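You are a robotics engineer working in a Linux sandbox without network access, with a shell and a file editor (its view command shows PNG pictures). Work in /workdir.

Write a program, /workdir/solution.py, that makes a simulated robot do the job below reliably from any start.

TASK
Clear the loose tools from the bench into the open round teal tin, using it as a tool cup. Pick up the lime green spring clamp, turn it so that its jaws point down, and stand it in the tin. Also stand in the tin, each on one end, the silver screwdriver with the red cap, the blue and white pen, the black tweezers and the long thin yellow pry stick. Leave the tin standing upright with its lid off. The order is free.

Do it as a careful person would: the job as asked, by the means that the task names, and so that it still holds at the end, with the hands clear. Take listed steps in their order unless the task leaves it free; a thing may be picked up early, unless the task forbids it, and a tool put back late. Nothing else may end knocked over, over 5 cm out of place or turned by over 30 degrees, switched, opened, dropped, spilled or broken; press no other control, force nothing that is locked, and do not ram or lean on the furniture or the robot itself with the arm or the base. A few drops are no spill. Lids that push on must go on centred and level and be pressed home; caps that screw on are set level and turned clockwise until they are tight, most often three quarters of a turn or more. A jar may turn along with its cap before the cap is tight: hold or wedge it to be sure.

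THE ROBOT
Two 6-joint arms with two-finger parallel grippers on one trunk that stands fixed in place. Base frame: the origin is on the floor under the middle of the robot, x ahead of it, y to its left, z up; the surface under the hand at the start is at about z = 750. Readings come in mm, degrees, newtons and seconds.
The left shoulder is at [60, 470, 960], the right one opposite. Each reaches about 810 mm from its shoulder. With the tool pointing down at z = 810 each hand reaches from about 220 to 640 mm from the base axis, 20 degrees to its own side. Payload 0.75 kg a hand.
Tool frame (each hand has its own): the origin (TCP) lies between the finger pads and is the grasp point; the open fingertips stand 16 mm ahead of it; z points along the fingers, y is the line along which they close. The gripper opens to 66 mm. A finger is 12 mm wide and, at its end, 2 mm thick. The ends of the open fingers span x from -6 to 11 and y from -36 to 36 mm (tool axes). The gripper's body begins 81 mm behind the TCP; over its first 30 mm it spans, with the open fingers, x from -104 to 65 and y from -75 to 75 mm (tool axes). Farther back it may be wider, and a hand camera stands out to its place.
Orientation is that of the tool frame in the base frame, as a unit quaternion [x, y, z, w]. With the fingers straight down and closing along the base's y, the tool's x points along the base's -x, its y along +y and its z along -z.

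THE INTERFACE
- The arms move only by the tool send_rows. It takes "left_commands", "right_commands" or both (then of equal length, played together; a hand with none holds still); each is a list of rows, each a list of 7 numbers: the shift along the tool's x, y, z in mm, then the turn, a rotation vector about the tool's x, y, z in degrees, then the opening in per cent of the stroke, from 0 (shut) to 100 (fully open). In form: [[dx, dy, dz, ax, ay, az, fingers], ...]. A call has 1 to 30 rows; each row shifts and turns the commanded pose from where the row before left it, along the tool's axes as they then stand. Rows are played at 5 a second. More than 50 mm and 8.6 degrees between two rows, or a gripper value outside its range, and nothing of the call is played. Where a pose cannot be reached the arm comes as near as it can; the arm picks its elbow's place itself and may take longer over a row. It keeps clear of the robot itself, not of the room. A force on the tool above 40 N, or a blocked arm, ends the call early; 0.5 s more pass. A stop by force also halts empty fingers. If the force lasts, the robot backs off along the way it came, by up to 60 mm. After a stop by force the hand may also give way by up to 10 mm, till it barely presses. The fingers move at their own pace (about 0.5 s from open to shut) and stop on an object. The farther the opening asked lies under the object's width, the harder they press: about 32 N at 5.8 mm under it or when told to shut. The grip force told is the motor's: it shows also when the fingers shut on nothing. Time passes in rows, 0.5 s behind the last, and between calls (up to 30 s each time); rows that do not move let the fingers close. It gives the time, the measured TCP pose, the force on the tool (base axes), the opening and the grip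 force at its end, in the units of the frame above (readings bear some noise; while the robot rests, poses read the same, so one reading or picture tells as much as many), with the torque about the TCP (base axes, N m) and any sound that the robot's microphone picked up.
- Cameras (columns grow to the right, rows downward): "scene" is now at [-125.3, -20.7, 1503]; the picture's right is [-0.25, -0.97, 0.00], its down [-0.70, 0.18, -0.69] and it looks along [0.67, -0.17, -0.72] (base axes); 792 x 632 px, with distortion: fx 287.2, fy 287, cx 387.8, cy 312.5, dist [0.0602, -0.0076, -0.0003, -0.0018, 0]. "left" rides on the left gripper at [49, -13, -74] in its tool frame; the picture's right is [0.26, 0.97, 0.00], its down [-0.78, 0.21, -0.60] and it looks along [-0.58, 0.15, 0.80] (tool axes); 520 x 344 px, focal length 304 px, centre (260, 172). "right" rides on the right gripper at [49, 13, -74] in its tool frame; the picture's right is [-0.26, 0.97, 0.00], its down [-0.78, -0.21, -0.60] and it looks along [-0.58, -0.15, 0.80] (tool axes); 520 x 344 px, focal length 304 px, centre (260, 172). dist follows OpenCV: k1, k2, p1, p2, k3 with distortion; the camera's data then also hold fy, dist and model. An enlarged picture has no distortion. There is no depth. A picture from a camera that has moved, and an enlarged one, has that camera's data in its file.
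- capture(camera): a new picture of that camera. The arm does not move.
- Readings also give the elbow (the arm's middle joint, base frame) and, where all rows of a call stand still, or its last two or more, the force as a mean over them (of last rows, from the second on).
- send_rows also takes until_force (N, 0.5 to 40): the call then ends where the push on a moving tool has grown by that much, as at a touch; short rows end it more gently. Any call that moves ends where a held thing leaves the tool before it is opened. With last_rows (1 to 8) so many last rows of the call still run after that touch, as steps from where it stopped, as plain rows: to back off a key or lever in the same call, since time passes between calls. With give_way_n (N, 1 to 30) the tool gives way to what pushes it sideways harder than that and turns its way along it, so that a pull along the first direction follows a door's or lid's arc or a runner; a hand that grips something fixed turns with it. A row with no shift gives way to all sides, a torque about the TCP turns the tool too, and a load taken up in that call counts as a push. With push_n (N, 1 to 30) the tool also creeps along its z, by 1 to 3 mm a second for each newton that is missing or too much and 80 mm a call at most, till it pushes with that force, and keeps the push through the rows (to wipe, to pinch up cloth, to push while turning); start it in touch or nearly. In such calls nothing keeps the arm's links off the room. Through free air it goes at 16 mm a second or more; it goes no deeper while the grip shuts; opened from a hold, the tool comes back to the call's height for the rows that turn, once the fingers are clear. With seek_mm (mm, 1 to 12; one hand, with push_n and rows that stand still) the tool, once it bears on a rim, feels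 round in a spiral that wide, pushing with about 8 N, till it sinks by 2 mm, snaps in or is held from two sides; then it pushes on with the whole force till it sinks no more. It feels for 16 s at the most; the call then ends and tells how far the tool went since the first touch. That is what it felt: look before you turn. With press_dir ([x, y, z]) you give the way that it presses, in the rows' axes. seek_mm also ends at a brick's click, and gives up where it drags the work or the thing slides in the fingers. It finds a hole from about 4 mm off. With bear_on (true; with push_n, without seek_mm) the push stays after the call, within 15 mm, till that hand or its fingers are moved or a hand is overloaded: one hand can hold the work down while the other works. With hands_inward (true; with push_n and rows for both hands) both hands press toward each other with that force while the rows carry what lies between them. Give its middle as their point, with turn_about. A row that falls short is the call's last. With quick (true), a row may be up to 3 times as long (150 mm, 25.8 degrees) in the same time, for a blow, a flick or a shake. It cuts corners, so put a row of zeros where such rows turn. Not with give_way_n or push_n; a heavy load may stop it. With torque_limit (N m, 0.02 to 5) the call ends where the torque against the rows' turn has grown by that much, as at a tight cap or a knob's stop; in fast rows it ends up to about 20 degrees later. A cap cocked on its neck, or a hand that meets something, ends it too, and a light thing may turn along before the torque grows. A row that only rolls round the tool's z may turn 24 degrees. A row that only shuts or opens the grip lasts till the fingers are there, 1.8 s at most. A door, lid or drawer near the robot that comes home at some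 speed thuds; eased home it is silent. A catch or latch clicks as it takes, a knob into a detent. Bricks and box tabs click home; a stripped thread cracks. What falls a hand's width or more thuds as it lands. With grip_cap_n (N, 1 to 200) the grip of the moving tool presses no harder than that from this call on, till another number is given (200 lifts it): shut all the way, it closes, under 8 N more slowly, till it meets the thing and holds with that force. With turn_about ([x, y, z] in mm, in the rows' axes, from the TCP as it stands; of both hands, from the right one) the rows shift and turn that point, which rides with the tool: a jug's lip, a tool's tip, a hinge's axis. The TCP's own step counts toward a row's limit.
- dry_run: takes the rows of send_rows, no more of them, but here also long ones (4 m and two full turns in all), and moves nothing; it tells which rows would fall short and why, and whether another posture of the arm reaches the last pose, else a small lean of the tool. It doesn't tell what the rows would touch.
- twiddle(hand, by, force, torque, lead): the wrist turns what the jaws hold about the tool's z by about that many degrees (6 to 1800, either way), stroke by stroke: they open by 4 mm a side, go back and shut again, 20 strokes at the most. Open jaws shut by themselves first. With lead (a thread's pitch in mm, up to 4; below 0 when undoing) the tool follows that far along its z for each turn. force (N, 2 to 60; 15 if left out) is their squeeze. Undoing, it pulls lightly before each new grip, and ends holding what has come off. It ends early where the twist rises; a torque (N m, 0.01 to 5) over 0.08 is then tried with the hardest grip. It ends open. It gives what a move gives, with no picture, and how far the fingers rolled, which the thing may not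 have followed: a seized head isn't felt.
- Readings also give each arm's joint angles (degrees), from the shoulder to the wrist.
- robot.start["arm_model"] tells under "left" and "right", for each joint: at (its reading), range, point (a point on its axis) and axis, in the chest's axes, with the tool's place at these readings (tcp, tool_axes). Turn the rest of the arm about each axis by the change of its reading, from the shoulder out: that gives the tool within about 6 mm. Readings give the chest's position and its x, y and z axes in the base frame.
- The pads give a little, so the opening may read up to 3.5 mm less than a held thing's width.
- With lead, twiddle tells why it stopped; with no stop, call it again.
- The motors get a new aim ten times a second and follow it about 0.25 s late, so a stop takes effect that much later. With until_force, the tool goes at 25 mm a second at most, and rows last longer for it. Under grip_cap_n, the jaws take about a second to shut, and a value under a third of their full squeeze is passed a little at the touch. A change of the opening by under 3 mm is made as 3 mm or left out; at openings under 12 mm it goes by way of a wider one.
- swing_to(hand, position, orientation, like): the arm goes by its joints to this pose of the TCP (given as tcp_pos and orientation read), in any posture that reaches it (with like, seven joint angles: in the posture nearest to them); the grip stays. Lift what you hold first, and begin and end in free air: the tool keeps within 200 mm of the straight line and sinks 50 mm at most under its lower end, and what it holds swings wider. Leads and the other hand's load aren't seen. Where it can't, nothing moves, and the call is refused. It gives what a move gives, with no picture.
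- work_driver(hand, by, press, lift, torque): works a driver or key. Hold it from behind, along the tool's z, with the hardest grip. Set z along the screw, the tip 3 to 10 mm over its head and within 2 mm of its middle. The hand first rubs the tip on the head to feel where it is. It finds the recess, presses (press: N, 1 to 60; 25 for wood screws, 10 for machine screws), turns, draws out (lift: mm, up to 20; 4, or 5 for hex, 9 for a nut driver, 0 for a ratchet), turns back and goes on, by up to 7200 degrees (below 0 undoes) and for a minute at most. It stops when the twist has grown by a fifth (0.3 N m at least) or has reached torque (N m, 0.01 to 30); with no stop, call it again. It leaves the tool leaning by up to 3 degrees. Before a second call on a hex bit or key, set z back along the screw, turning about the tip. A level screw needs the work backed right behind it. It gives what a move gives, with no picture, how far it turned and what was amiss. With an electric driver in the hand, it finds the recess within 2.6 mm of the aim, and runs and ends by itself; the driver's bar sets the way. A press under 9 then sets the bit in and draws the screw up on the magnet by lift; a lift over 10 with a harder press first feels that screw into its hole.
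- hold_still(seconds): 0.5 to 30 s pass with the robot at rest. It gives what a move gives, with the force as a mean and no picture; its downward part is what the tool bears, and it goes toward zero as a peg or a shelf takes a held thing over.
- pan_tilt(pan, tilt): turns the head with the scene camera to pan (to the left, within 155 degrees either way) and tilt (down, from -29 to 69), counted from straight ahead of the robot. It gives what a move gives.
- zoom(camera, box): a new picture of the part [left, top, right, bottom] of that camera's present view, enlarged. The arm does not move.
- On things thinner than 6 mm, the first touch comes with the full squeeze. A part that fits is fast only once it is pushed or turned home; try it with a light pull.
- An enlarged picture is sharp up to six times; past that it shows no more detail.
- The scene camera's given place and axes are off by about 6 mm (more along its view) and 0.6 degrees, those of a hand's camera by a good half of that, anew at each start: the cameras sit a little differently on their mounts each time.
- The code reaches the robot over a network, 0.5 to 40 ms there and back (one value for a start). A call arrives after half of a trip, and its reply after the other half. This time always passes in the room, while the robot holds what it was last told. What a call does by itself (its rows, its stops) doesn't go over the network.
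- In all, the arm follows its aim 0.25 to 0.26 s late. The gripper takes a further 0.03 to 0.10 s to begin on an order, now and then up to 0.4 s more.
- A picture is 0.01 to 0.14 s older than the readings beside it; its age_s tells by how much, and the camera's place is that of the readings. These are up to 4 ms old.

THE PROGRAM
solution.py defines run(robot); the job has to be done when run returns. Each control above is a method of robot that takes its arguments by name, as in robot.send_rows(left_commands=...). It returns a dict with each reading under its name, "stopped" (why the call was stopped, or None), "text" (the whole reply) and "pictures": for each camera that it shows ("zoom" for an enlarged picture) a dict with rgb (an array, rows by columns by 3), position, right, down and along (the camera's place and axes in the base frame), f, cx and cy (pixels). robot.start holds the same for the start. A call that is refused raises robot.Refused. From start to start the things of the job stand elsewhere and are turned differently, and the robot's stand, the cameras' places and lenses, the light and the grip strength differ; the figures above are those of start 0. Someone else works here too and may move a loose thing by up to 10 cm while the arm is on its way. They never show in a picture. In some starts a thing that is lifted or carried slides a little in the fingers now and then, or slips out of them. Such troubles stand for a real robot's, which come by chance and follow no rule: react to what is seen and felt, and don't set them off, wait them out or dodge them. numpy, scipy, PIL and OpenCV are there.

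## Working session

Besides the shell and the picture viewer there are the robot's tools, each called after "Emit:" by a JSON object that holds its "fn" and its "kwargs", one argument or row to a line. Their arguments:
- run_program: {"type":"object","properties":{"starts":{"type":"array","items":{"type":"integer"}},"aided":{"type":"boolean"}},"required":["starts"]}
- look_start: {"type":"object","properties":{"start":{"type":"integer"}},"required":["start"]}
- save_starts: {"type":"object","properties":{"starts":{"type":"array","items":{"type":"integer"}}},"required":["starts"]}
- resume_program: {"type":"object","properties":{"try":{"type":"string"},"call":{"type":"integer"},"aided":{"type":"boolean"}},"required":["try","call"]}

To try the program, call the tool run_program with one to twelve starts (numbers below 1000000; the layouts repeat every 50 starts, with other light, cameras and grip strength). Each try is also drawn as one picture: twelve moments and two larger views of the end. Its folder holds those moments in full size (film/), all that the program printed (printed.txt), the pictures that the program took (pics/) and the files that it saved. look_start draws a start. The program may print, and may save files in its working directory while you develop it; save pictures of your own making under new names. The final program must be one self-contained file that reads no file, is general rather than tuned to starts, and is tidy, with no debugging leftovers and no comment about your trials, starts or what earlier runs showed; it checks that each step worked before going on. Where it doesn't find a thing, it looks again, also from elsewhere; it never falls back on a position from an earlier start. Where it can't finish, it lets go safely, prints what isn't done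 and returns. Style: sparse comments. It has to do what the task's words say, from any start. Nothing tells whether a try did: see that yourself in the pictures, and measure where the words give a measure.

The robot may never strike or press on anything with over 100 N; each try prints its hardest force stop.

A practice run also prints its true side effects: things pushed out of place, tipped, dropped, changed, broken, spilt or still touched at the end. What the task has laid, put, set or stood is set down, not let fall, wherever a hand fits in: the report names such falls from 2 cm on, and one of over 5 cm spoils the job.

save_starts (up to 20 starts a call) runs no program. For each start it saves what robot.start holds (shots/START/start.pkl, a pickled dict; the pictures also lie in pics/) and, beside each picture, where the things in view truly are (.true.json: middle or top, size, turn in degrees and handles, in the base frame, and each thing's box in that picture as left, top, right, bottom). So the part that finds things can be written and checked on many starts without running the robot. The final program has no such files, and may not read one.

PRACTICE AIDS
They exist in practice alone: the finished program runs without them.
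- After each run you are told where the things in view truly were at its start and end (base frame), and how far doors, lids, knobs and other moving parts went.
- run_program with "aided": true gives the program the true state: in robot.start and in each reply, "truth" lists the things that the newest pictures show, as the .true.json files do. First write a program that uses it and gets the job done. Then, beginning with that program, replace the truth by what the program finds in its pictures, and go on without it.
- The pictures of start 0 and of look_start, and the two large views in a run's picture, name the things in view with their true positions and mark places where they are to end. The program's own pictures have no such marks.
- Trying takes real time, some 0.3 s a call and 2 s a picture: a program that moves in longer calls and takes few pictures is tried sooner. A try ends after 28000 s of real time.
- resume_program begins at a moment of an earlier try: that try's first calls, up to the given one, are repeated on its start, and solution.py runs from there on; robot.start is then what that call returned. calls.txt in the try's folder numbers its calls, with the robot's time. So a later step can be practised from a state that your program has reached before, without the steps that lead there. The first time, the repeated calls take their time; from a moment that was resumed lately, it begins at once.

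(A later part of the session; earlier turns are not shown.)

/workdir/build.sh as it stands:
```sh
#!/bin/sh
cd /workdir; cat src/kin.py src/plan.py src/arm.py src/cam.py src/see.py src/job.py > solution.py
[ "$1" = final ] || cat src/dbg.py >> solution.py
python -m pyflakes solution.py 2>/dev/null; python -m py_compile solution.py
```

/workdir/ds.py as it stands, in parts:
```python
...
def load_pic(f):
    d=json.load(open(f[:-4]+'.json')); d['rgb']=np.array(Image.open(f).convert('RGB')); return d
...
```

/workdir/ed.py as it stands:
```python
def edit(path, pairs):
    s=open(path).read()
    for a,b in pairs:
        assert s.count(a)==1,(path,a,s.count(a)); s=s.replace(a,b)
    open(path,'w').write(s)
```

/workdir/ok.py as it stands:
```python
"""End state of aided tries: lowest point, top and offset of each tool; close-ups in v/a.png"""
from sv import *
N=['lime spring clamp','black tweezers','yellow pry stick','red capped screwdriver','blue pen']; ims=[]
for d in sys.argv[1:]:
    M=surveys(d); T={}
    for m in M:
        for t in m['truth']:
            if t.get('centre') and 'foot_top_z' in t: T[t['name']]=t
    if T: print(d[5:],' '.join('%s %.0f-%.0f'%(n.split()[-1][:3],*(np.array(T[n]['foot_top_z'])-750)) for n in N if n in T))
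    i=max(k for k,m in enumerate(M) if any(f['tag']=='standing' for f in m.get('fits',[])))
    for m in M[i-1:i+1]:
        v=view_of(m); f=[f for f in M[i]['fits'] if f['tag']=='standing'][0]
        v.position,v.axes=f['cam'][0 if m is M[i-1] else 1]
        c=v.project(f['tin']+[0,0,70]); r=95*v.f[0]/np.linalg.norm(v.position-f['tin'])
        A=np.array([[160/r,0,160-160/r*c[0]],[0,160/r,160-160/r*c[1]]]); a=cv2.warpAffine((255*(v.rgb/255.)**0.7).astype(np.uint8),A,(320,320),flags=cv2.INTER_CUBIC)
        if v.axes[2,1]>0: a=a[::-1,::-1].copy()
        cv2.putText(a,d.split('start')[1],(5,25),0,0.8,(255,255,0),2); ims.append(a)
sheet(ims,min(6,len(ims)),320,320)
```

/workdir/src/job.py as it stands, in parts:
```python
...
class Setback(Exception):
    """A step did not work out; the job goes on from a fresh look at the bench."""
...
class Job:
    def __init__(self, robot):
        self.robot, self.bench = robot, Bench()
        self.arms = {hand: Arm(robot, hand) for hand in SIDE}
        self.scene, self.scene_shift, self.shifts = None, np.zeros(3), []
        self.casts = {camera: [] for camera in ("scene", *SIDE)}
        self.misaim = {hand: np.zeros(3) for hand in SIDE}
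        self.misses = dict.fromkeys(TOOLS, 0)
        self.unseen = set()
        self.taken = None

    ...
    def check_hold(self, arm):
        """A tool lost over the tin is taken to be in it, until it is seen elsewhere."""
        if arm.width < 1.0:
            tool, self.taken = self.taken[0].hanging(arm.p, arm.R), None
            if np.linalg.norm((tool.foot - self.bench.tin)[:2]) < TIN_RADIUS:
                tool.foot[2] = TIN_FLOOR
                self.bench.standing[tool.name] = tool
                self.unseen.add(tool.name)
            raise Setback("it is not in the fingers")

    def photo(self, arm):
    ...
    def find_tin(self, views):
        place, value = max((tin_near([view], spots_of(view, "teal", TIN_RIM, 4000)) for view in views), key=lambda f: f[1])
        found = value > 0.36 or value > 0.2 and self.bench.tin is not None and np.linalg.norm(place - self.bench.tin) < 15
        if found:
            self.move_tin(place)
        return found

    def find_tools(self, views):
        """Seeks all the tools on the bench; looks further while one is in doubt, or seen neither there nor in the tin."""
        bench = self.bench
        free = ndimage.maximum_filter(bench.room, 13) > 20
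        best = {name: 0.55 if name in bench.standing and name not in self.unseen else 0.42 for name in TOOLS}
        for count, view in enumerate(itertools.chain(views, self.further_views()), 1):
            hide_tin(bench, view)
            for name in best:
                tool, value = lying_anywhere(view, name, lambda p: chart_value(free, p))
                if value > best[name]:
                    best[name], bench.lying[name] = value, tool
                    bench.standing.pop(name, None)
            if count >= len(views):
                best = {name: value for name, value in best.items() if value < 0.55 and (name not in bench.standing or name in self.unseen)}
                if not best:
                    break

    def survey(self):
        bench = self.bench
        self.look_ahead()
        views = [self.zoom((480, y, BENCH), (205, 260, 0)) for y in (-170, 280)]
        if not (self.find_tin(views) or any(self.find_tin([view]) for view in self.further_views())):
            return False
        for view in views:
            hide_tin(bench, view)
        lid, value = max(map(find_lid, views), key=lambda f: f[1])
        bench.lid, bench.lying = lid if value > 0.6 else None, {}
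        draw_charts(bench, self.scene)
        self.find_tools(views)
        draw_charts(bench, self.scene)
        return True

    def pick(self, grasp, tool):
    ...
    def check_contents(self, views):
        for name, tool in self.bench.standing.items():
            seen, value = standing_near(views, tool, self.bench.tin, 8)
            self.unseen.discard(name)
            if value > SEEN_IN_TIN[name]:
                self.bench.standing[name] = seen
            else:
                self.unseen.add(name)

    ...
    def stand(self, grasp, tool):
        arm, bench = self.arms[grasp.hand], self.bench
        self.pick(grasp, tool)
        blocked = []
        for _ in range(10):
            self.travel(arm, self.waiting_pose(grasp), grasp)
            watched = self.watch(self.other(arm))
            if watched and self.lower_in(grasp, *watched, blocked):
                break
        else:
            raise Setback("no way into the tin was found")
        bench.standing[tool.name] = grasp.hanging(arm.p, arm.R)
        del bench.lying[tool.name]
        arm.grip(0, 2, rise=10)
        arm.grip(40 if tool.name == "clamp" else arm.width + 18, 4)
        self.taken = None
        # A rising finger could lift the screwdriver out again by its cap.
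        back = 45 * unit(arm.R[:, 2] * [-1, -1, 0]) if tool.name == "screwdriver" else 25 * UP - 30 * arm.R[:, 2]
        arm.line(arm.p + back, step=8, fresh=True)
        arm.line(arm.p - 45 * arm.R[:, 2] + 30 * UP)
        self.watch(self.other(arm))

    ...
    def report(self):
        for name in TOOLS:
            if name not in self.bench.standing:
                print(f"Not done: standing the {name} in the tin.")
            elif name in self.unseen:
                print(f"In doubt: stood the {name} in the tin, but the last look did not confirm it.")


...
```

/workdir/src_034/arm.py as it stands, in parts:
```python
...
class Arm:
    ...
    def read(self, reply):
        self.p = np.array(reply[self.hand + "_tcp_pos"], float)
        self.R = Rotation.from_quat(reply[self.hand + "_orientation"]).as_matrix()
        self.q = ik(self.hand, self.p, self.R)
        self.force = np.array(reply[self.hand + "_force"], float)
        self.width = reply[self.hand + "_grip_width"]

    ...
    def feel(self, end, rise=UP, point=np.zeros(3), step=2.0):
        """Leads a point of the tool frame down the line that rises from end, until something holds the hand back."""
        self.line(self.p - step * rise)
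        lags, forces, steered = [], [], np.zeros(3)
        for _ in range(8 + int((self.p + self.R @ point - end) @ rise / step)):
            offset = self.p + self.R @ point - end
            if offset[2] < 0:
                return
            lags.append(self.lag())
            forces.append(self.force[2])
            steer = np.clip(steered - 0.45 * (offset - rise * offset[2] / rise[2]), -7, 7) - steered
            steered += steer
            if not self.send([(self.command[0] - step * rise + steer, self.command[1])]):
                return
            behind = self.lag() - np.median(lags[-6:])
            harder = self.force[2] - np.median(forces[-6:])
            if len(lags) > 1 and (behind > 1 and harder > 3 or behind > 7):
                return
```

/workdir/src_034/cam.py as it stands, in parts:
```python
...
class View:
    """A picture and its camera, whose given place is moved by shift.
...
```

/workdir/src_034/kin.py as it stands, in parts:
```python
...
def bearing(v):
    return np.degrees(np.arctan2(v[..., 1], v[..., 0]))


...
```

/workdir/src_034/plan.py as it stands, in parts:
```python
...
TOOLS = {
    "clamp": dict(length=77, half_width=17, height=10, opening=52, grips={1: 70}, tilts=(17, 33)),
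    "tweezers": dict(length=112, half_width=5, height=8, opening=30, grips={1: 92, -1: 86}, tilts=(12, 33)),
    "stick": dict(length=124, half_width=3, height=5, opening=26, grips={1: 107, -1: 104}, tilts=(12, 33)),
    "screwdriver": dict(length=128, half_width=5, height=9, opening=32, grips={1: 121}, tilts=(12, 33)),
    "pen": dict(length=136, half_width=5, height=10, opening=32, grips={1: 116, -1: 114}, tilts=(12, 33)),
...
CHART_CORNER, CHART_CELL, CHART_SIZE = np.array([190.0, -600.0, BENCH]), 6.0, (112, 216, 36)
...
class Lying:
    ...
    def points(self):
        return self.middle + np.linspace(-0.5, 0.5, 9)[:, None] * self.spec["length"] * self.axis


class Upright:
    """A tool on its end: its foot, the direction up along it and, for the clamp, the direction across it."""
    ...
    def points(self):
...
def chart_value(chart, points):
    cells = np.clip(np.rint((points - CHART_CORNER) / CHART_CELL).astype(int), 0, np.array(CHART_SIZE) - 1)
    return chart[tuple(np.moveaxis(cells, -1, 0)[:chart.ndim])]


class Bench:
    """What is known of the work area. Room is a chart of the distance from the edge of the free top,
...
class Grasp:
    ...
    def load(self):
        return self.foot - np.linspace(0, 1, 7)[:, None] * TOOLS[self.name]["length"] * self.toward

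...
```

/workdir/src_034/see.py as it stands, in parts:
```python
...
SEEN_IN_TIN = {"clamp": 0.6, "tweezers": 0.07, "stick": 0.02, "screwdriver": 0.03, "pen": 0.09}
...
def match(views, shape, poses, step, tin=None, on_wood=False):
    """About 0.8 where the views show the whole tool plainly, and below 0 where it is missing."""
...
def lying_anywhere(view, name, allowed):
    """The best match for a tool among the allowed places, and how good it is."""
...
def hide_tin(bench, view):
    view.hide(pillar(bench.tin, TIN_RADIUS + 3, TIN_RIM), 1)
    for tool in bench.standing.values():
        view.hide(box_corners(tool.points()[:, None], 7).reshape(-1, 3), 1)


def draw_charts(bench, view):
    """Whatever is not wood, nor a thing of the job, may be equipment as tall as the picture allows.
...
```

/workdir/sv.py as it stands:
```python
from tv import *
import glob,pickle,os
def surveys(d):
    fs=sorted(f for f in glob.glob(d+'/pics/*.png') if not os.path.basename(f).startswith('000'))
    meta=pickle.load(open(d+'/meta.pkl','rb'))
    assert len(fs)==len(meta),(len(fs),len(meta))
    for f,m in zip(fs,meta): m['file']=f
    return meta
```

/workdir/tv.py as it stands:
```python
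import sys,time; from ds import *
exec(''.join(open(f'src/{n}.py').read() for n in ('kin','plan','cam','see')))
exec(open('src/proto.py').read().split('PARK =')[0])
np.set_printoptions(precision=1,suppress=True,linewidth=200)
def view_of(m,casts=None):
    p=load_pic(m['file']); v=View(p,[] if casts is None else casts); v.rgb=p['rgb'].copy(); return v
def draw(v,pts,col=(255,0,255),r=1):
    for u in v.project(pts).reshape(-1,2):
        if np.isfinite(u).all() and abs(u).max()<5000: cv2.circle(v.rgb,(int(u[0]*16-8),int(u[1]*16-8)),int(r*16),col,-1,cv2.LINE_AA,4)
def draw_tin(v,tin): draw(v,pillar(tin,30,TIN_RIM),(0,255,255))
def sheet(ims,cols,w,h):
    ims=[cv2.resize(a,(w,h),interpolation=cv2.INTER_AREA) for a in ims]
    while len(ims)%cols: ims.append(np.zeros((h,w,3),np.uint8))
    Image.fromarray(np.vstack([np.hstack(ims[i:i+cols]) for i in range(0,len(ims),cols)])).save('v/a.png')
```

```bash
cd /workdir && python ev.py runs/035_start*; ./build.sh; python ok.py runs/035_start*; grep -n "in tweezers\|INJECT\|SETBACK\|STOP" runs/035_start111/log.txt runs/035_start114/log.txt | cut -c1-160
```

```text
035_start111 relay claR relay claR tweL [[96 over tin 3]] <<98:it is not in the fingers>> <114:resync> stiL <146:twe -0.02> z1 <187:twe 0.00> scrL <235:twe 0.00> z0 <274:twe 0.01> penL <323:twe 0.01> z1 claL [[393 over tin 12]] <<395:it is not in the fingers>> <420:twe 0.07> <420:sti 0.06> <420:scr 0.06> t=583
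035_start114 relay claR relay claR claL z7 tweL z-1 stiL z0 relay scrR <<287:STOP (right hand): the force on the tool passed its limit>> <307:resync> scrL [[336 over tin 12]] <<338:it is not in the fingers>> relay penR penL [[443 over tin 3]] <<445:it is not in the fingers>> t=618
035_start116 relay claL relay claL claL z6 tweL z0 stiL [[208 over tin 12]] <<210:it is not in the fingers>> scrL [[268 over tin 3]] <<270:it is not in the fingers>> penR z2 <353:scr 0.06> t=469
035_start118 relay claR relay claR claL <<51:it is out of reach that way>> claR z7 tweL [[154 over tin 3]] <<156:it is not in the fingers>> stiL z3 relay scrL scrL [[316 over tin 12]] <<318:it is not in the fingers>> penR z6 t=542
035_start111 cla 4-82 twe 52-69 sti 3-106 scr 1-102 pen 0-122
035_start114 cla 4-80 twe 4-101 sti 3-108 scr 1-104 pen 1-122
035_start116 cla 4-81 twe 2-96 sti 3-102 scr 1-104 pen 3-134
035_start118 cla 2-79 twe 4-102 sti 3-104 scr 1-103 pen 2-129
runs/035_start111/log.txt:29: 96 INJECT over tin 3
runs/035_start111/log.txt:30: 98 SETBACK it is not in the fingers
runs/035_start111/log.txt:40:146     in tweezers -0.02 [23.9 2.3 0.0] lean 36@-158
runs/035_start111/log.txt:48:187     in tweezers 0.00 [23.8 -3.2 -0.0] lean 35@-161
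runs/035_start111/log.txt:58:235     in tweezers 0.00 [24.0 1.6 0.0] lean 36@-158
runs/035_start111/log.txt:67:274     in tweezers 0.01 [24.0 1.1 -0.0] lean 36@-157
runs/035_start111/log.txt:78:323     in tweezers 0.01 [23.8 -3.3 -0.0] lean 35@-161
runs/035_start111/log.txt:88:362     in tweezers 0.11 [22.2 2.8 1.5] lean 6@-75
runs/035_start111/log.txt:102:392     in tweezers 0.10 [22.0 3.3 -0.1] lean 6@-76
runs/035_start111/log.txt:107:393 INJECT over tin 12
runs/035_start111/log.txt:108:395 SETBACK it is not in the fingers
runs/035_start111/log.txt:111:420     in tweezers 0.07 [15.4 4.4 -0.5] lean 13@-23
runs/035_start114/log.txt:52:194     in tweezers 0.15 [-12.5 12.3 4.3] lean 36@-24
runs/035_start114/log.txt:62:227     in tweezers 0.15 [-10.6 13.0 1.9] lean 31@-27
runs/035_start114/log.txt:71:270     in tweezers 0.16 [-13.3 13.1 6.5] lean 34@-26
runs/035_start114/log.txt:81:287 STOP stopped in row 1 (right hand): the force on the tool passed its limit at 40 N (the readings are from after the stop); the 
runs/035_start114/log.txt:97:335     in tweezers 0.17 [-15.8 13.0 5.5] lean 35@-25
runs/035_start114/log.txt:100:336 INJECT over tin 12
runs/035_start114/log.txt:101:338 SETBACK it is not in the fingers
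runs/035_start114/log.txt:121:438     in tweezers 0.16 [-18.5 13.9 7.4] lean 36@-26
runs/035_start114/log.txt:127:443 INJECT over tin 3
runs/035_start114/log.txt:128:445 SETBACK it is not in the fingers
runs/035_start114/log.txt:132:470     in tweezers 0.25 [-11.6 13.4 0.9] lean 32@-28
```

View /workdir/v/a.png

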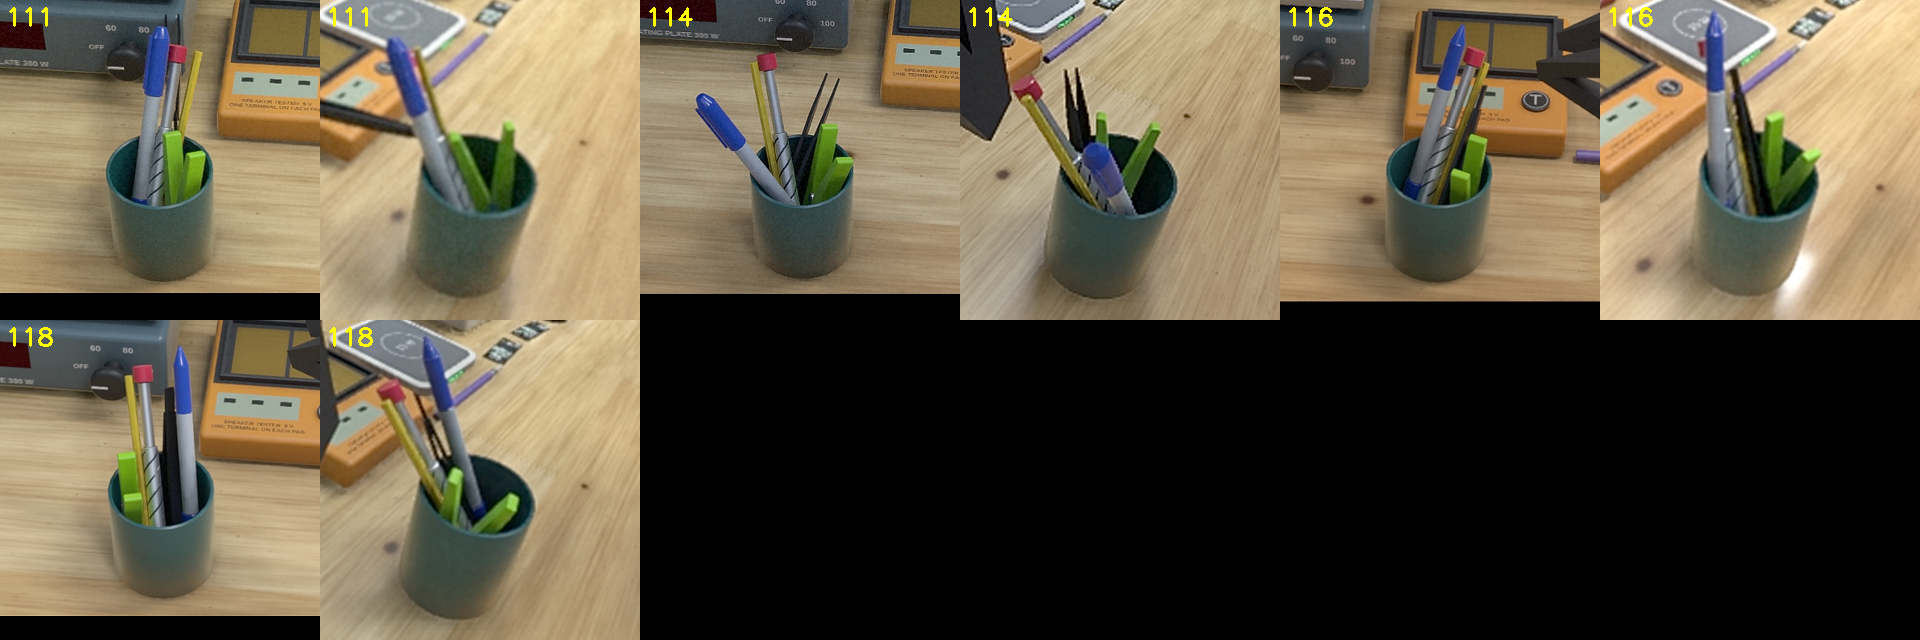

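```bash
cd /workdir && cut -c1-330 runs/035_start111/log.txt | sed -n 1,24p; echo; grep SURVEY runs/035_start111/log.txt | cut -c1-200 | tail -7; echo; awk '$1>=272 && $1<=291' runs/035_start114/trace.txt | cut -c1-170; awk '$1>=272 && $1<=291' runs/035_start114/log.txt | cut -c1-170
```

```text
  6 SURVEY t=8 tin 0.55, tin 0.92, lid 0.39, lid 0.97, cla 0.78, twe 0.13, sti 0.00, scr 0.07, pen 0.85, cla -1.00, twe 0.81, sti 0.75, scr 0.81, pen 0.01 tin [541.6 134.4 750.0] cla[470.6 -72.0 70.7] pen[405.2 -56.6 -116.9] twe[537.2 317.8 -162.0] sti[452.9 415.5 -74.2] scr[405.2 161.4 130.6]
  6 RELAY to [380.0 5.0] -105.00
  6 PICK clamp right [-1.0 43.0 0.0 0.0 0.0 0.0] aside 0 fix [0.0 0.0]
  8   near 0.56 [-7.7 -11.3] -0.75
 12 SURVEY t=24 tin 0.60, tin 0.91, lid 0.39, lid 0.96, cla 0.78, twe 0.10, sti -0.00, scr 0.20, pen 0.85, cla -1.00, twe 0.82, sti 0.75, scr 0.81, pen 0.05 tin [535.4 124.9 750.0] cla[464.2 -81.5 70.9] pen[399.1 -65.9 -117.3] twe[530.7 308.5 -162.0] sti[446.6 405.4 -74.2] scr[398.8 152.1 130.6]
 12 RELAY to [380.0 5.0] -105.00
 12 PICK clamp right [-1.0 43.0 0.0 0.0 0.0 0.0] aside 0 fix [-6.3 -9.4]
 14   near 0.69 [0.4 -1.6] -0.81
 17   near 0.76 [2.9 -0.9] -0.31
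 24   felt True [2.9 -2.2 -14.3] astray [0.4 -0.5] force [-22.5 -21.9 8.2]
 26 TEXT left_mean force: [2.67, 0.14, -0.69]
 26 TEXT right_mean force: [-13.15, -13.12, 4.14]
 29   felt True [0.4 0.1 -0.3] astray [1.3 -0.3] force [-2.2 -3.1 11.2]
 32   lifted 21.10 grip z 1.60
 32   lay [378.2 -1.8 766.0]
 43   felt True [3.5 2.3 -11.7] astray [0.6 1.3] force [0.8 2.5 10.3]
 67 SURVEY t=104 tin 0.60, tin 0.91, lid 0.38, lid 0.96, cla 0.31, twe 0.12, sti -0.00, scr 0.22, pen 0.85, cla 0.21, twe 0.82, sti 0.75, scr 0.81, pen -0.03, cla -1.00, cla 0.25, cla -1.00, cla -1.00, cla -1.00, cla -1.00, cla 0.23, cla 0.23, cla -1.00 tin [535.8 124.2 750.0] pen[399.3 -66.9 -117.2] twe[531.2 307.8 -162.0] sti[
 67 PICK tweezers left [-1.0 86.0 19.0 0.0 0.0 0.6] aside 0 fix [-6.1 -10.2]
 69   near 0.57 [-8.1 -3.9] -2.04
 72   near 0.45 [-0.3 1.6] 0.64
 79   felt True [3.2 0.4 -14.7] astray [0.6 -0.4] force [-16.5 7.5 9.6]
 84   felt True [2.0 -0.7 -0.5] astray [3.3 -1.4] force [0.6 -1.8 11.2]
 87   lifted 4.00 grip z -0.57
 91   align 0.93 tin 0.90 [536.0 123.8] [0.2 -2.4 0.2] [-1.2 -4.3 6.6]

 12 SURVEY t=24 tin 0.60, tin 0.91, lid 0.39, lid 0.96, cla 0.78, twe 0.10, sti -0.00, scr 0.20, pen 0.85, cla -1.00, twe 0.82, sti 0.75, scr 0.81, pen 0.05 tin [535.4 124.9 750.0] cla[464.2 -81.5 70.
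 67 SURVEY t=104 tin 0.60, tin 0.91, lid 0.38, lid 0.96, cla 0.31, twe 0.12, sti -0.00, scr 0.22, pen 0.85, cla 0.21, twe 0.82, sti 0.75, scr 0.81, pen -0.03, cla -1.00, cla 0.25, cla -1.00, cla -1.00
120 SURVEY t=187 tin 0.59, tin 0.90, lid 0.39, lid 0.96, cla 0.31, twe 0.12, sti -0.00, scr 0.21, pen 0.85, cla 0.25, twe 0.26, sti 0.74, scr 0.81, pen 0.04, cla -1.00, twe 0.06, cla 0.21, twe 0.11, c
209 SURVEY t=299 tin 0.55, tin 0.86, lid 0.38, lid 0.96, cla 0.31, twe 0.19, sti -0.00, scr 0.21, pen 0.85, cla 0.20, twe 0.19, sti -0.00, scr 0.81, pen -0.03, cla -0.00, twe 0.06, cla 0.24, twe 0.21,
296 SURVEY t=410 tin 0.38, tin 0.78, lid 0.40, lid 0.96, cla 0.34, twe 0.16, sti -0.00, scr -1.00, pen 0.85, cla 0.25, twe 0.21, sti -0.00, scr -0.06, pen 0.04, cla -1.00, twe 0.01, cla 0.22, twe 0.21
367 SURVEY t=491 tin 0.41, tin 0.70, lid 0.40, lid 0.96, cla 0.79, twe 0.22, sti -0.00, scr -1.00, pen 0.19, cla 0.55, twe 0.20, sti -0.00, scr -0.05, pen 0.06 tin [531.5 124.7 750.0] cla[375.7 9.3 -1
417 SURVEY t=573 tin 0.36, tin 0.61, lid 0.39, lid 0.96, cla -0.10, twe 0.08, sti -0.00, scr -1.00, pen 0.18, cla -1.00, twe 0.21, sti -1.00, scr -0.03, pen 0.06, cla -1.00, cla -0.14, cla -1.00, cla 

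272 l travel<park    p [300.1 486.6 1006.7] cmd-p [-1.4 1.5 -1.2] F [11.2 -0.4 3.4] w 65.9/66 g 0 q [ -5 -29 128   1  70  -1]
276 r travel<pick    p [499.9 -5.5 803.1] cmd-p [-2.0 6.0 8.5] F [-19.8 -16.9 2.5] w 66.1/66 g 0 q [ 42  59  46  16  58 125]
278 r line<pick      p [501.7 -2.7 781.6] cmd-p [-2.5 8.5 7.2] F [-18.2 -17.9 3.9] w 32.0/32 g 0 q [ 42  62  45  17  56 126]
279 r line<pick      p [502.1 4.2 780.1] cmd-p [0.5 8.1 26.0] F [-5.9 -5.7 -3.0] w 32.0/32 g 0 q [ 43  62  45  17  55 126]
281 r line<pick      p [503.4 -3.1 783.5] cmd-p [2.5 5.2 31.6] F [21.6 20.0 -7.5] w 32.0/32 g 0 q [ 42  61  45  17  56 125]
282 r line<pick      p [503.1 -4.3 773.5] cmd-p [-2.2 1.4 -1.9] F [-18.0 -16.8 8.7] w 32.2/32 g 1 q [ 42  62  45  17  55 125]
284 r line<feel      p [503.4 -4.2 773.5] cmd-p [-2.3 0.2 -5.9] F [5.5 3.7 13.9] w 32.6/32 g 2 q [ 42  62  45  17  55 125]
285 r feel<pick      p [503.4 -4.2 773.5] cmd-p [-1.7 1.6 -7.9] F [-19.9 -18.0 14.8] w 32.8/32 g 2 q [ 42  62  45  17  55 125]
286 r feel<pick      p [505.4 -3.4 773.8] cmd-p [-3.0 2.1 -10.2] F [-25.1 -22.0 16.5] w 32.9/32 g 3 q [ 42  63  44  17  56 125]
287 r feel<pick      p [506.9 -2.2 773.9] cmd-p [-4.8 1.9 -12.3] F [7.8 6.6 1.7] w 32.4/32 g 1 q [ 42  63  43  17  56 125]
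288 r grip<pick      p [506.7 -2.2 773.9] cmd-p [0.2 0.0 3.0] F [16.3 15.4 -1.7] w 32.0/32 g 0 q [ 42  63  43  17  56 125]
289 r grip<pick      p [506.4 -2.7 773.4] cmd-p [0.5 0.5 3.5] F [14.0 12.0 -1.6] w 18.2/18 g 0 q [ 42  63  44  17  56 125]
290 r line<feel      p [507.4 -2.6 773.6] cmd-p [0.1 0.2 -6.9] F [-11.4 -10.4 3.7] w 18.2/18 g 0 q [ 42  63  43  17  56 125]
291 r feel<pick      p [508.9 -1.8 774.0] cmd-p [-2.6 0.0 -9.3] F [3.6 3.1 3.4] w 18.2/18 g 0 q [ 42  63  44  17  55 124]
275 SURVEY t=323 tin 0.64, tin 0.63, lid 0.40, lid 0.94, cla -0.13, twe 0.20, sti -0.00, scr 0.70, pen 0.76, cla -1.00, twe 0.16, sti -1.00, scr 0.64, pen 0.01 tin [545.3
275 RELAY to [440.0 5.0] -75.00
275 PICK screwdriver right [-1.0 83.2 24.0 -4.0 0.0 1.3] aside 0 fix [16.6 -6.8]
277   near 0.45 [3.1 3.8] -1.25
280   near 0.51 [2.5 -2.9] -0.03
283   near 0.43 [0.3 -1.1] 0.08
287 TEXT stops so far: 1, the hardest at 40 N
287 TEXT stopped in row 1 (right hand): the force on the tool passed its limit at 40 N (the readings are from after the stop); the commanded pose is now the measured one
287 STOP stopped in row 1 (right hand): the force on the tool passed its limit at 40 N (the readings are from after the stop); the commanded pose is now the measured one
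287   felt True [3.8 2.1 0.4] astray [2.1 -1.0] force [7.8 6.6 1.7]
```

```bash
cd /workdir && cat t15.py | head -40; cat sv.py | head -60; ls runs/035_start111/pics | awk -F_ '$1>=45 && $1<=72' | grep png | tr '\n' ' '
```

```text
from sv import *
import pickle,glob
def load(d):
    B=pickle.load(open(d+'/bench.pkl','rb'))
    b=Bench(); b.tin,b.lid=B['tin'],B['lid']; b.room,b.headroom=B['room'].astype(float),B['headroom'].astype(float)
    b.lying={n:Lying(n,*v) for n,v in B['lying'].items()}; return b
if __name__=='__main__':
  b=load('runs/024_start64')
  for m in (0,1,1,2,3):
    c,g,s=best_relay(b,b.lying['clamp'],misses=m); print(m,round(c,1),g.hand,g.end,g.tilt,g.roll,g.skew,g.opening,s.middle,bearing(s.axis))
from tv import *
import glob,pickle,os
def surveys(d):
    fs=sorted(f for f in glob.glob(d+'/pics/*.png') if not os.path.basename(f).startswith('000'))
    meta=pickle.load(open(d+'/meta.pkl','rb'))
    assert len(fs)==len(meta),(len(fs),len(meta))
    for f,m in zip(fs,meta): m['file']=f
    return meta
058_scene.png 059_zoom.png 060_zoom.png 061_zoom.png 063_zoom.png 064_zoom.png 065_zoom.png 066_zoom.png 068_right.png 072_right.png 
```

```bash
cd /workdir && cat tv.py; cat > t33.py <<'E'
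from sv import *
import solution as S
d='runs/035_start111'; M=surveys(d)
for i,m in enumerate(M[:30]): print(i,m['n'],os.path.basename(m['file']),[f['tag'] for f in m.get('fits',[])])
E
python t33.py
```

```text
import sys,time; from ds import *
exec(''.join(open(f'src/{n}.py').read() for n in ('kin','plan','cam','see')))
exec(open('src/proto.py').read().split('PARK =')[0])
np.set_printoptions(precision=1,suppress=True,linewidth=200)
def view_of(m,casts=None):
    p=load_pic(m['file']); v=View(p,[] if casts is None else casts); v.rgb=p['rgb'].copy(); return v
def draw(v,pts,col=(255,0,255),r=1):
    for u in v.project(pts).reshape(-1,2):
        if np.isfinite(u).all() and abs(u).max()<5000: cv2.circle(v.rgb,(int(u[0]*16-8),int(u[1]*16-8)),int(r*16),col,-1,cv2.LINE_AA,4)
def draw_tin(v,tin): draw(v,pillar(tin,30,TIN_RIM),(0,255,255))
def sheet(ims,cols,w,h):
    ims=[cv2.resize(a,(w,h),interpolation=cv2.INTER_AREA) for a in ims]
    while len(ims)%cols: ims.append(np.zeros((h,w,3),np.uint8))
    Image.fromarray(np.vstack([np.hstack(ims[i:i+cols]) for i in range(0,len(ims),cols)])).save('v/a.png')
0 4 005_scene.png []
1 5 006_zoom.png []
2 6 007_zoom.png ['survey']
3 8 010_right.png ['near']
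4 10 013_scene.png []
5 11 014_zoom.png []
6 12 015_zoom.png ['survey']
7 14 018_right.png ['near']
8 17 021_right.png ['near']
9 48 058_scene.png []
10 49 059_zoom.png []
11 50 060_zoom.png []
12 51 061_zoom.png []
13 52 063_zoom.png []
14 53 064_zoom.png []
15 54 065_zoom.png []
16 55 066_zoom.png []
17 57 068_right.png []
18 60 072_right.png []
19 63 076_left.png []
20 66 080_left.png ['survey']
21 69 084_left.png ['near']
22 72 087_left.png ['near']
23 89 107_zoom.png []
24 91 109_right.png ['align']
25 93 112_zoom.png []
26 94 113_right.png ['held']
27 101 121_scene.png []
28 102 122_zoom.png []
29 103 123_zoom.png []
```

```bash
cd /workdir && cat > t33.py <<'E'
from sv import *
d='runs/035_start111'; M=surveys(d)
F=[f for f in M[20]['fits'] if f['tag']=='survey'][0]
sh=np.array([-6.1,-10.2,0]); casts=[]
def V(i):
    p=load_pic(M[i]['file']); v=View(p,casts,sh); v.rgb=p['rgb'].copy(); return v
sc,z=V(9),V(10)
b=Bench(); b.tin,b.lid=F['tin'],F['lid']
draw_charts(b,sc)
free=ndimage.maximum_filter(b.room,13)>20
hide_tin(b,z)
for al in (lambda p: chart_value(free,p), lambda p: np.ones(p.shape[:-1],bool)):
    t,v=lying_anywhere(z,'clamp',al); print(t.middle,bearing(t.axis),v)
cells=CHART_CORNER+CHART_CELL*np.c_[np.argwhere(free),np.zeros(free.sum())]
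draw(z,cells,(255,0,255),1)
draw(z,t.points(),(255,0,0),2)
sheet([z.rgb],1,1100,880)
E
python t33.py
```

```text
[382.8  11.3 755. ] 55.16822753032151 0.31170036210896407
[379.1   9.2 755. ] -105.7346433593788 0.7924619767515505
```

View /workdir/v/a.png

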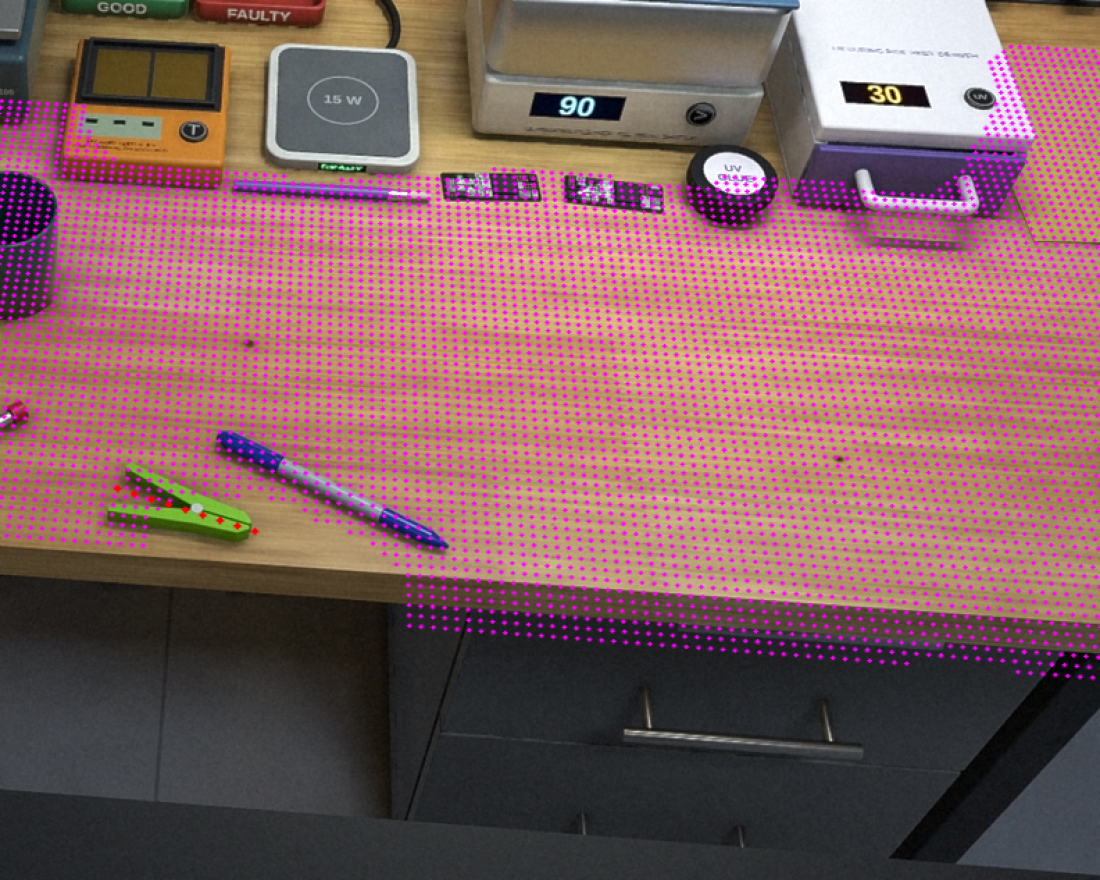

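```bash
cd /workdir && cat > t34.py <<'E'
import glob,re,numpy as np
rows=[]
for f in sorted(glob.glob('runs/03*/trace.txt')+glob.glob('runs/02[5-9]*/trace.txt')):
    L=[]
    for l in open(f):
        m=re.match(r'\s*(\d+) (\w) (\S+)\s+p \[(.*?)\] cmd-p \[(.*?)\] F \[(.*?)\]',l)
        if m: L.append((int(m[1]),m[3],*[np.array(m[i].split(),float) for i in (4,5,6)]))
    for i,r in enumerate(L):
        if r[1].startswith('feel') and np.linalg.norm(r[4])>31:
            j=i
            while j+1<len(L) and L[j+1][1].startswith('feel'): j+=1
            rows.append((np.linalg.norm(r[4]),f.split('/')[1],r[0],r[1],j-i,r[2][2]-L[j][2][2]))
print(len(rows))
for r in sorted(rows): 
    if r[4]>0: print('%.1f'%r[0],*r[1:5],'%.1f'%r[5])
E
python t34.py
```

```text
94
31.0 028_start14 19 feel<pick 1 0.0
31.1 035_start111 23 feel<pick 1 0.2
31.2 029_start30 18 feel<pick 1 -0.1
31.2 025_start64 49 feel<pick 1 -0.1
31.2 031_start103 234 feel<pick 5 6.2
31.4 031_start104 71 feel<pick 2 0.1
31.5 028_start14 13 feel<pick 1 0.0
31.6 031_start108 270 feel<pick 2 -0.1
31.6 028_start14 46 feel<pick 1 0.1
31.6 025_start24 393 feel<pick 1 -0.1
31.7 031_start109 183 feel<pick 1 0.1
31.7 035_start111 22 feel<pick 2 0.2
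32.1 031_start105 18 feel<pick 4 4.1
32.2 028_start20 199 feel<pick 1 0.0
32.3 025_start14 140 feel<pick 3 0.2
32.3 028_start14 28 feel<lay 1 0.2
32.3 034_start115 25 feel<pick 4 2.6
32.5 029_start28 309 feel<pick 3 1.8
32.5 034_start115 28 feel<pick 1 0.1
32.6 031_start108 19 feel<pick 2 0.1
32.6 025_start20 42 feel<pick 5 2.3
32.8 029_start28 310 feel<pick 2 0.0
32.8 025_start14 141 feel<pick 2 0.2
33.1 029_start28 308 feel<pick 4 4.0
33.2 025_start64 16 feel<pick 1 0.0
33.2 029_start28 311 feel<pick 1 0.0
33.7 028_start64 25 feel<pick 3 -0.1
33.8 031_start105 19 feel<pick 3 1.9
33.9 028_start64 26 feel<pick 2 -0.3
34.0 031_start105 21 feel<pick 1 0.0
34.2 031_start108 14 feel<pick 1 -0.2
34.3 029_start30 23 feel<pick 7 -0.1
34.3 025_start14 142 feel<pick 1 0.1
35.1 029_start29 25 feel<pick 1 0.0
36.2 025_start20 38 feel<pick 9 8.3
36.8 034_start113 496 feel<pick 1 0.2
37.0 025_start20 44 feel<pick 3 -5.7
37.2 035_start111 227 feel<pick 1 0.1
37.2 035_start114 286 feel<pick 1 -0.1
37.5 025_start20 33 feel<pick 14 15.3
37.7 025_start20 491 feel<pick 1 -0.1
37.8 025_start20 34 feel<pick 13 12.5
39.2 025_start20 39 feel<pick 8 3.6
```

```bash
cd /workdir && PYTHONPATH=. python - <<'E'
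from ed import edit
edit('src/arm.py',[('''            harder = self.force[2] - np.median(forces[-6:])
            if len(lags) > 1 and (behind > 1 and harder > 3 or behind > 7):
''','''            pressing = self.force[2] - np.median(forces[-6:]) > 3 or np.linalg.norm(self.force) > 34
            if len(lags) > 1 and (behind > 1 and pressing or behind > 7):
''')])
edit('src/job.py',[('''        free = ndimage.maximum_filter(bench.room, 13) > 20
        best = {name: 0.55''','''        best = {name: 0.55'''),
('''            hide_tin(bench, view)
            for name in best:
                tool, value = lying_anywhere(view, name, lambda p: chart_value(free, p))
''','''            hide_tin(bench, view)
            # Tools lie in the open or in front of it; each one found widens the open area.
            free = ndimage.maximum_filter(bench.room, (25, 13), origin=(-6, 0)) > 20
            for name in best:
                tool, value = lying_anywhere(view, name, lambda p: chart_value(free, p))
'''),
('''                if not best:
                    break

    def survey''','''                draw_charts(bench, self.scene)
                if not best:
                    break

    def survey'''),
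('''        self.find_tools(views)
        draw_charts(bench, self.scene)
''','''        self.find_tools(views)
'''),
('''        self.unseen = set()
''','''        self.unseen, self.lost = set(), set()
'''),
('''                self.unseen.add(tool.name)
            raise Setback("it is not''','''                self.unseen.add(tool.name)
                self.lost.add(tool.name)
            raise Setback("it is not'''),
('''            if value > SEEN_IN_TIN[name]:
''','''            if value > SEEN_IN_TIN[name] + 0.12 * (name in self.lost):
'''),
('''        del bench.lying[tool.name]
''','''        del bench.lying[tool.name]
        self.lost.discard(tool.name)
'''),
('''print(f"In doubt: stood the {name} in the tin, but the last look did not confirm it.")''','''print(f"In doubt: the last look did not confirm that the {name} stands in the tin.")''')])
E
sed -i 's/free=ndimage.maximum_filter(b.room,13)>20/free=ndimage.maximum_filter(b.room,(25,13),origin=(-6,0))>20/' t33.py; python t33.py; grep -n "def find_tools" -A22 src/job.py
```

```text
[379.1   9.2 755. ] -105.71710542783046 0.7923721339133445
[379.1   9.2 755. ] -105.7346433593788 0.7924619767515505
102:    def find_tools(self, views):
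103-        """Seeks all the tools on the bench; looks further while one is in doubt, or seen neither there nor in the tin."""
104-        bench = self.bench
105-        best = {name: 0.55 if name in bench.standing and name not in self.unseen else 0.42 for name in TOOLS}
106-        for count, view in enumerate(itertools.chain(views, self.further_views()), 1):
107-            hide_tin(bench, view)
108-            # Tools lie in the open or in front of it; each one found widens the open area.
109-            free = ndimage.maximum_filter(bench.room, (25, 13), origin=(-6, 0)) > 20
110-            for name in best:
111-                tool, value = lying_anywhere(view, name, lambda p: chart_value(free, p))
112-                if value > best[name]:
113-                    best[name], bench.lying[name] = value, tool
114-                    bench.standing.pop(name, None)
115-            if count >= len(views):
116-                best = {name: value for name, value in best.items() if value < 0.55 and (name not in bench.standing or name in self.unseen)}
117-                draw_charts(bench, self.scene)
118-                if not best:
119-                    break
120-
121-    def survey(self):
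122-        bench = self.bench
123-        self.look_ahead()
124-        views = [self.zoom((480, y, BENCH), (205, 260, 0)) for y in (-170, 280)]
```

View /workdir/v/a.png

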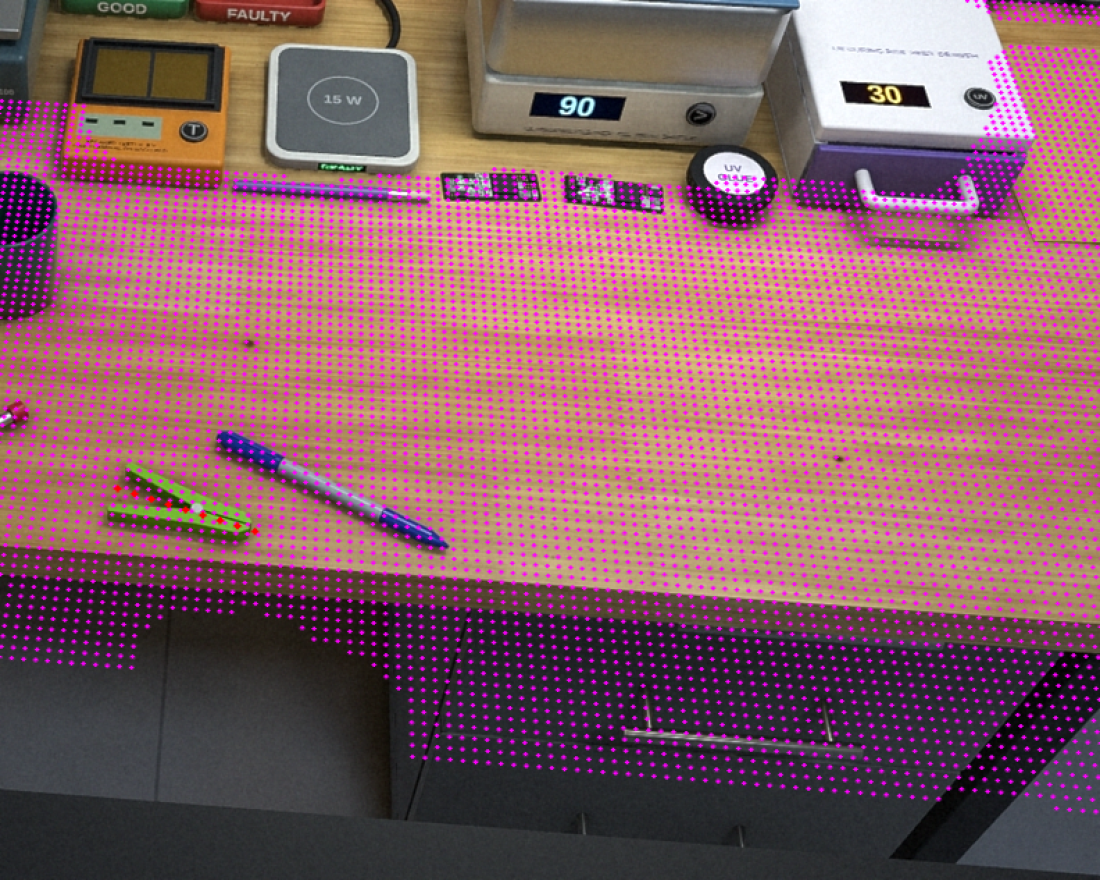

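```bash
cd /workdir && cat > t35.py <<'E'
from sv import *
import sys
exec(open('src/job.py').read())
class J(Job):
    def __init__(s): s.bench=Bench(); s.unseen=set(); s.lost=set(); s.further=0
    def further_views(s):
        s.further+=1; return iter(())
bad=0;n=0
for d in sys.argv[1:]:
    M=surveys(d); casts=[]; j=J(); out=[]
    for i,m in enumerate(M):
        if not m['file'].endswith('scene.png') or i+2>=len(M): continue
        F=[f for k in M[i+2:i+13] for f in k.get('fits',[]) if f['tag']=='survey']
        if not F: continue
        F=F[0]
        def V(k,sh): return View(load_pic(M[k]['file']),casts,sh)
        views=[V(i+1,0),V(i+2,0)]
        j.bench.tin=None; j.bench.standing={}
        if not j.find_tin(views): out.append('NOTIN'); continue
        sh=F['tin']-j.bench.tin
        b=j.bench; j.scene=V(i,0)
        st=[f for k in M[:i] for f in k.get('fits',[]) if f['tag']=='standing']
        for f in st:
            t=f['tool']
            if t['name'] not in F['lying']: b.standing[t['name']]=Upright(t['name'],t['end'],t['foot']-f['tin']+b.tin,t['rise'],t['across'])
        for v in views: hide_tin(b,v)
        lid,value=max(map(find_lid,views),key=lambda f:f[1]); b.lid,b.lying=lid if value>0.6 else None,{}
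        if b.standing and b.bare is None: continue
        draw_charts(b,j.scene); j.find_tools(views); n+=1
        for name in TOOLS:
            a,c=b.lying.get(name),F['lying'].get(name)
            if (a is None)!=(c is None) or a and np.linalg.norm(a.middle+sh-c['middle'])>8: out.append((m['n'],name,a and a.middle,c and c['middle']))
    print(d,n,out,flush=True)
E
(python t35.py runs/031_start10[0-4] runs/035_start11[14] > v/o1.txt 2>&1 &  python t35.py runs/031_start10[5-9] runs/035_start11[68] > v/o2.txt 2>&1; wait); cat v/o1.txt v/o2.txt | cut -c1-400
```

```text
runs/031_start100 8 []
runs/031_start101 14 []
runs/031_start102 22 []
runs/031_start103 39 []
runs/031_start104 48 []
runs/035_start111 56 [(48, 'clamp', array([385.2,  19.4, 755. ]), None), (101, 'clamp', array([385. ,  19.1, 755. ]), None), (190, 'clamp', array([385.1,  19.1, 755. ]), None), (277, 'clamp', array([385.1,  19.1, 755. ]), None)]
runs/035_start114 66 []
runs/031_start105 7 []
runs/031_start106 14 []
runs/031_start107 21 []
runs/031_start108 29 []
runs/031_start109 39 [(4, 'stick', array([532.1, 337.7, 752.5]), array([524.5, 329.2, 752.5])), (24, 'stick', array([532.2, 337.9, 752.5]), array([524.2, 328.8, 752.5])), (72, 'stick', array([532.1, 337.6, 752.5]), array([524.6, 329.3, 752.5])), (154, 'stick', array([532.1, 337.6, 752.5]), array([524.6, 330.4, 752.5])), (208, 'stick', array([532.1, 337.5, 752.5]), array([524.4, 328.1, 752.5])), (2
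runs/035_start116 47 []
runs/035_start118 57 []
```

```bash
cd /workdir && grep -n "stick\|SURVEY" runs/031_start109/log.txt | cut -c1-300 | head -8; grep -A3 "PICK stick" runs/031_start109/log.txt | cut -c1-120; ls shots | tr '\n' ' '; python - <<'E'
import json,glob
for s in (9,59,159,209):
    for f in glob.glob(f'shots/{s}/pics/*scene.true.json'):
        j=json.load(open(f)); 
        for t in (j if isinstance(j,list) else j.get('things',j)):
            if 'stick' in str(t): print(s,str(t)[:200])
E
```

```text
1: 20 SURVEY t=31 tin 0.93, tin 0.93, lid 0.38, lid 0.98, cla 0.81, twe 0.54, sti -0.07, scr 0.77, pen 0.82, cla -1.00, twe 0.82, sti 0.41, scr 0.77, pen 0.14, sti -1.00, sti 0.24, sti 0.44, sti -1.00, sti 0.28, sti -1.00, sti -0.00, sti 0.68 tin [617.8 56.1 750.0] cla[552.0 -93.2 27.2] twe[651.3 27
5: 40 SURVEY t=67 tin 0.93, tin 0.94, lid 0.37, lid 0.98, cla 0.81, twe 0.54, sti -0.07, scr -1.00, pen 0.82, cla -1.00, twe 0.82, sti 0.42, scr 0.78, pen 0.13, sti -1.00, sti 0.16, sti 0.45, sti -1.00, sti 0.30, sti -1.00, sti -0.00, sti 0.66 tin [615.1 71.1 750.0] cla[549.4 -78.1 27.3] twe[651.3 2
17: 88 SURVEY t=133 tin 0.93, tin 0.94, lid 0.37, lid 0.98, cla 0.84, twe 0.52, sti -0.11, scr 0.58, pen 0.82, cla -1.00, twe 0.82, sti 0.41, scr 0.77, pen 0.14, sti -1.00, sti 0.18, sti 0.45, sti -1.00, sti 0.28, sti -1.00, sti -0.00, sti 0.66 tin [612.1 68.0 750.0] cla[439.8 -42.3 -25.4] twe[649.1
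34:170 SURVEY t=232 tin 0.75, tin 0.75, lid 0.37, lid 0.98, cla -1.00, twe 0.51, sti -1.00, scr 0.59, pen 0.82, cla -1.00, twe 0.82, sti 0.42, scr 0.77, pen 0.14, sti -1.00, sti 0.18, sti 0.45, sti -1.00, sti 0.30, sti -1.00, sti -0.00, sti 0.69 tin [611.3 66.2 750.0] twe[648.5 284.5 -179.2] scr[486
44:224 SURVEY t=305 tin 0.75, tin 0.75, lid 0.37, lid 0.98, cla -0.12, twe 0.51, sti -1.00, scr 0.65, pen 0.82, cla -1.00, twe 0.83, sti 0.42, scr 0.77, pen 0.13, sti -1.00, sti 0.19, sti 0.45, sti -1.00, sti 0.30, sti -1.00, sti -0.00, sti 0.68 tin [609.2 64.5 750.0] twe[534.9 208.8 44.3] scr[484.6
62:312 SURVEY t=407 tin 0.81, tin 0.82, lid 0.37, lid 0.98, cla -0.12, twe 0.52, sti -1.00, scr 0.60, pen 0.83, cla -1.00, twe 0.21, sti 0.42, scr 0.78, pen 0.14, sti -1.00, sti 0.19, sti 0.45, sti -1.00, sti 0.30, sti -1.00, sti -0.00, sti 0.69 tin [610.1 64.8 750.0] scr[484.5 98.0 -152.7] pen[573.
63:312 PICK stick left [1.0 107.0 19.0 0.0 0.0 0.2] aside 0 fix [-8.4 7.5]
81:379     in stick 0.05 [-2.9 -14.2 0.4] lean 13@16
312 PICK stick left [1.0 107.0 19.0 0.0 0.0 0.2] aside 0 fix [-8.4 7.5]
314   near 0.54 [5.1 13.4] 0.34
317   near 0.41 [-1.0 1.0] -0.26
325   felt True [-2.6 1.6 -15.2] astray [-1.1 -0.1] force [-12.2 0.5 10.4]
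0 1 10 11 12 13 14 15 150 151 152 153 154 155 156 157 158 159 16 160 161 162 163 164 165 166 167 168 169 17 18 19 2 200 201 202 203 204 205 206 207 208 209 210 211 212 213 214 215 216 217 218 219 3 4 5 6 7 8 9 9 {'name': 'yellow pry stick', 'centre': [525.0, 341.0, 752.0], 'size': [124.0, 5.0, 5.0], 'yaw': 84.0, 'tilt': 0, 'foot_top_z': [750.0, 755.0], 'box': [240, 296, 281, 298]}
159 {'name': 'yellow pry stick', 'centre': [525.0, 341.0, 752.0], 'size': [124.0, 5.0, 5.0], 'yaw': 84.0, 'tilt': 0, 'foot_top_z': [750.0, 755.0], 'box': [241, 384, 285, 390]}
209 {'name': 'yellow pry stick', 'centre': [525.0, 341.0, 752.0], 'size': [124.0, 5.0, 5.0], 'yaw': 84.0, 'tilt': 0, 'foot_top_z': [750.0, 755.0], 'box': [260, 369, 306, 378]}
```

```bash
cd /workdir && ./build.sh && grep -c INJECT solution.py
```

```text
0
```

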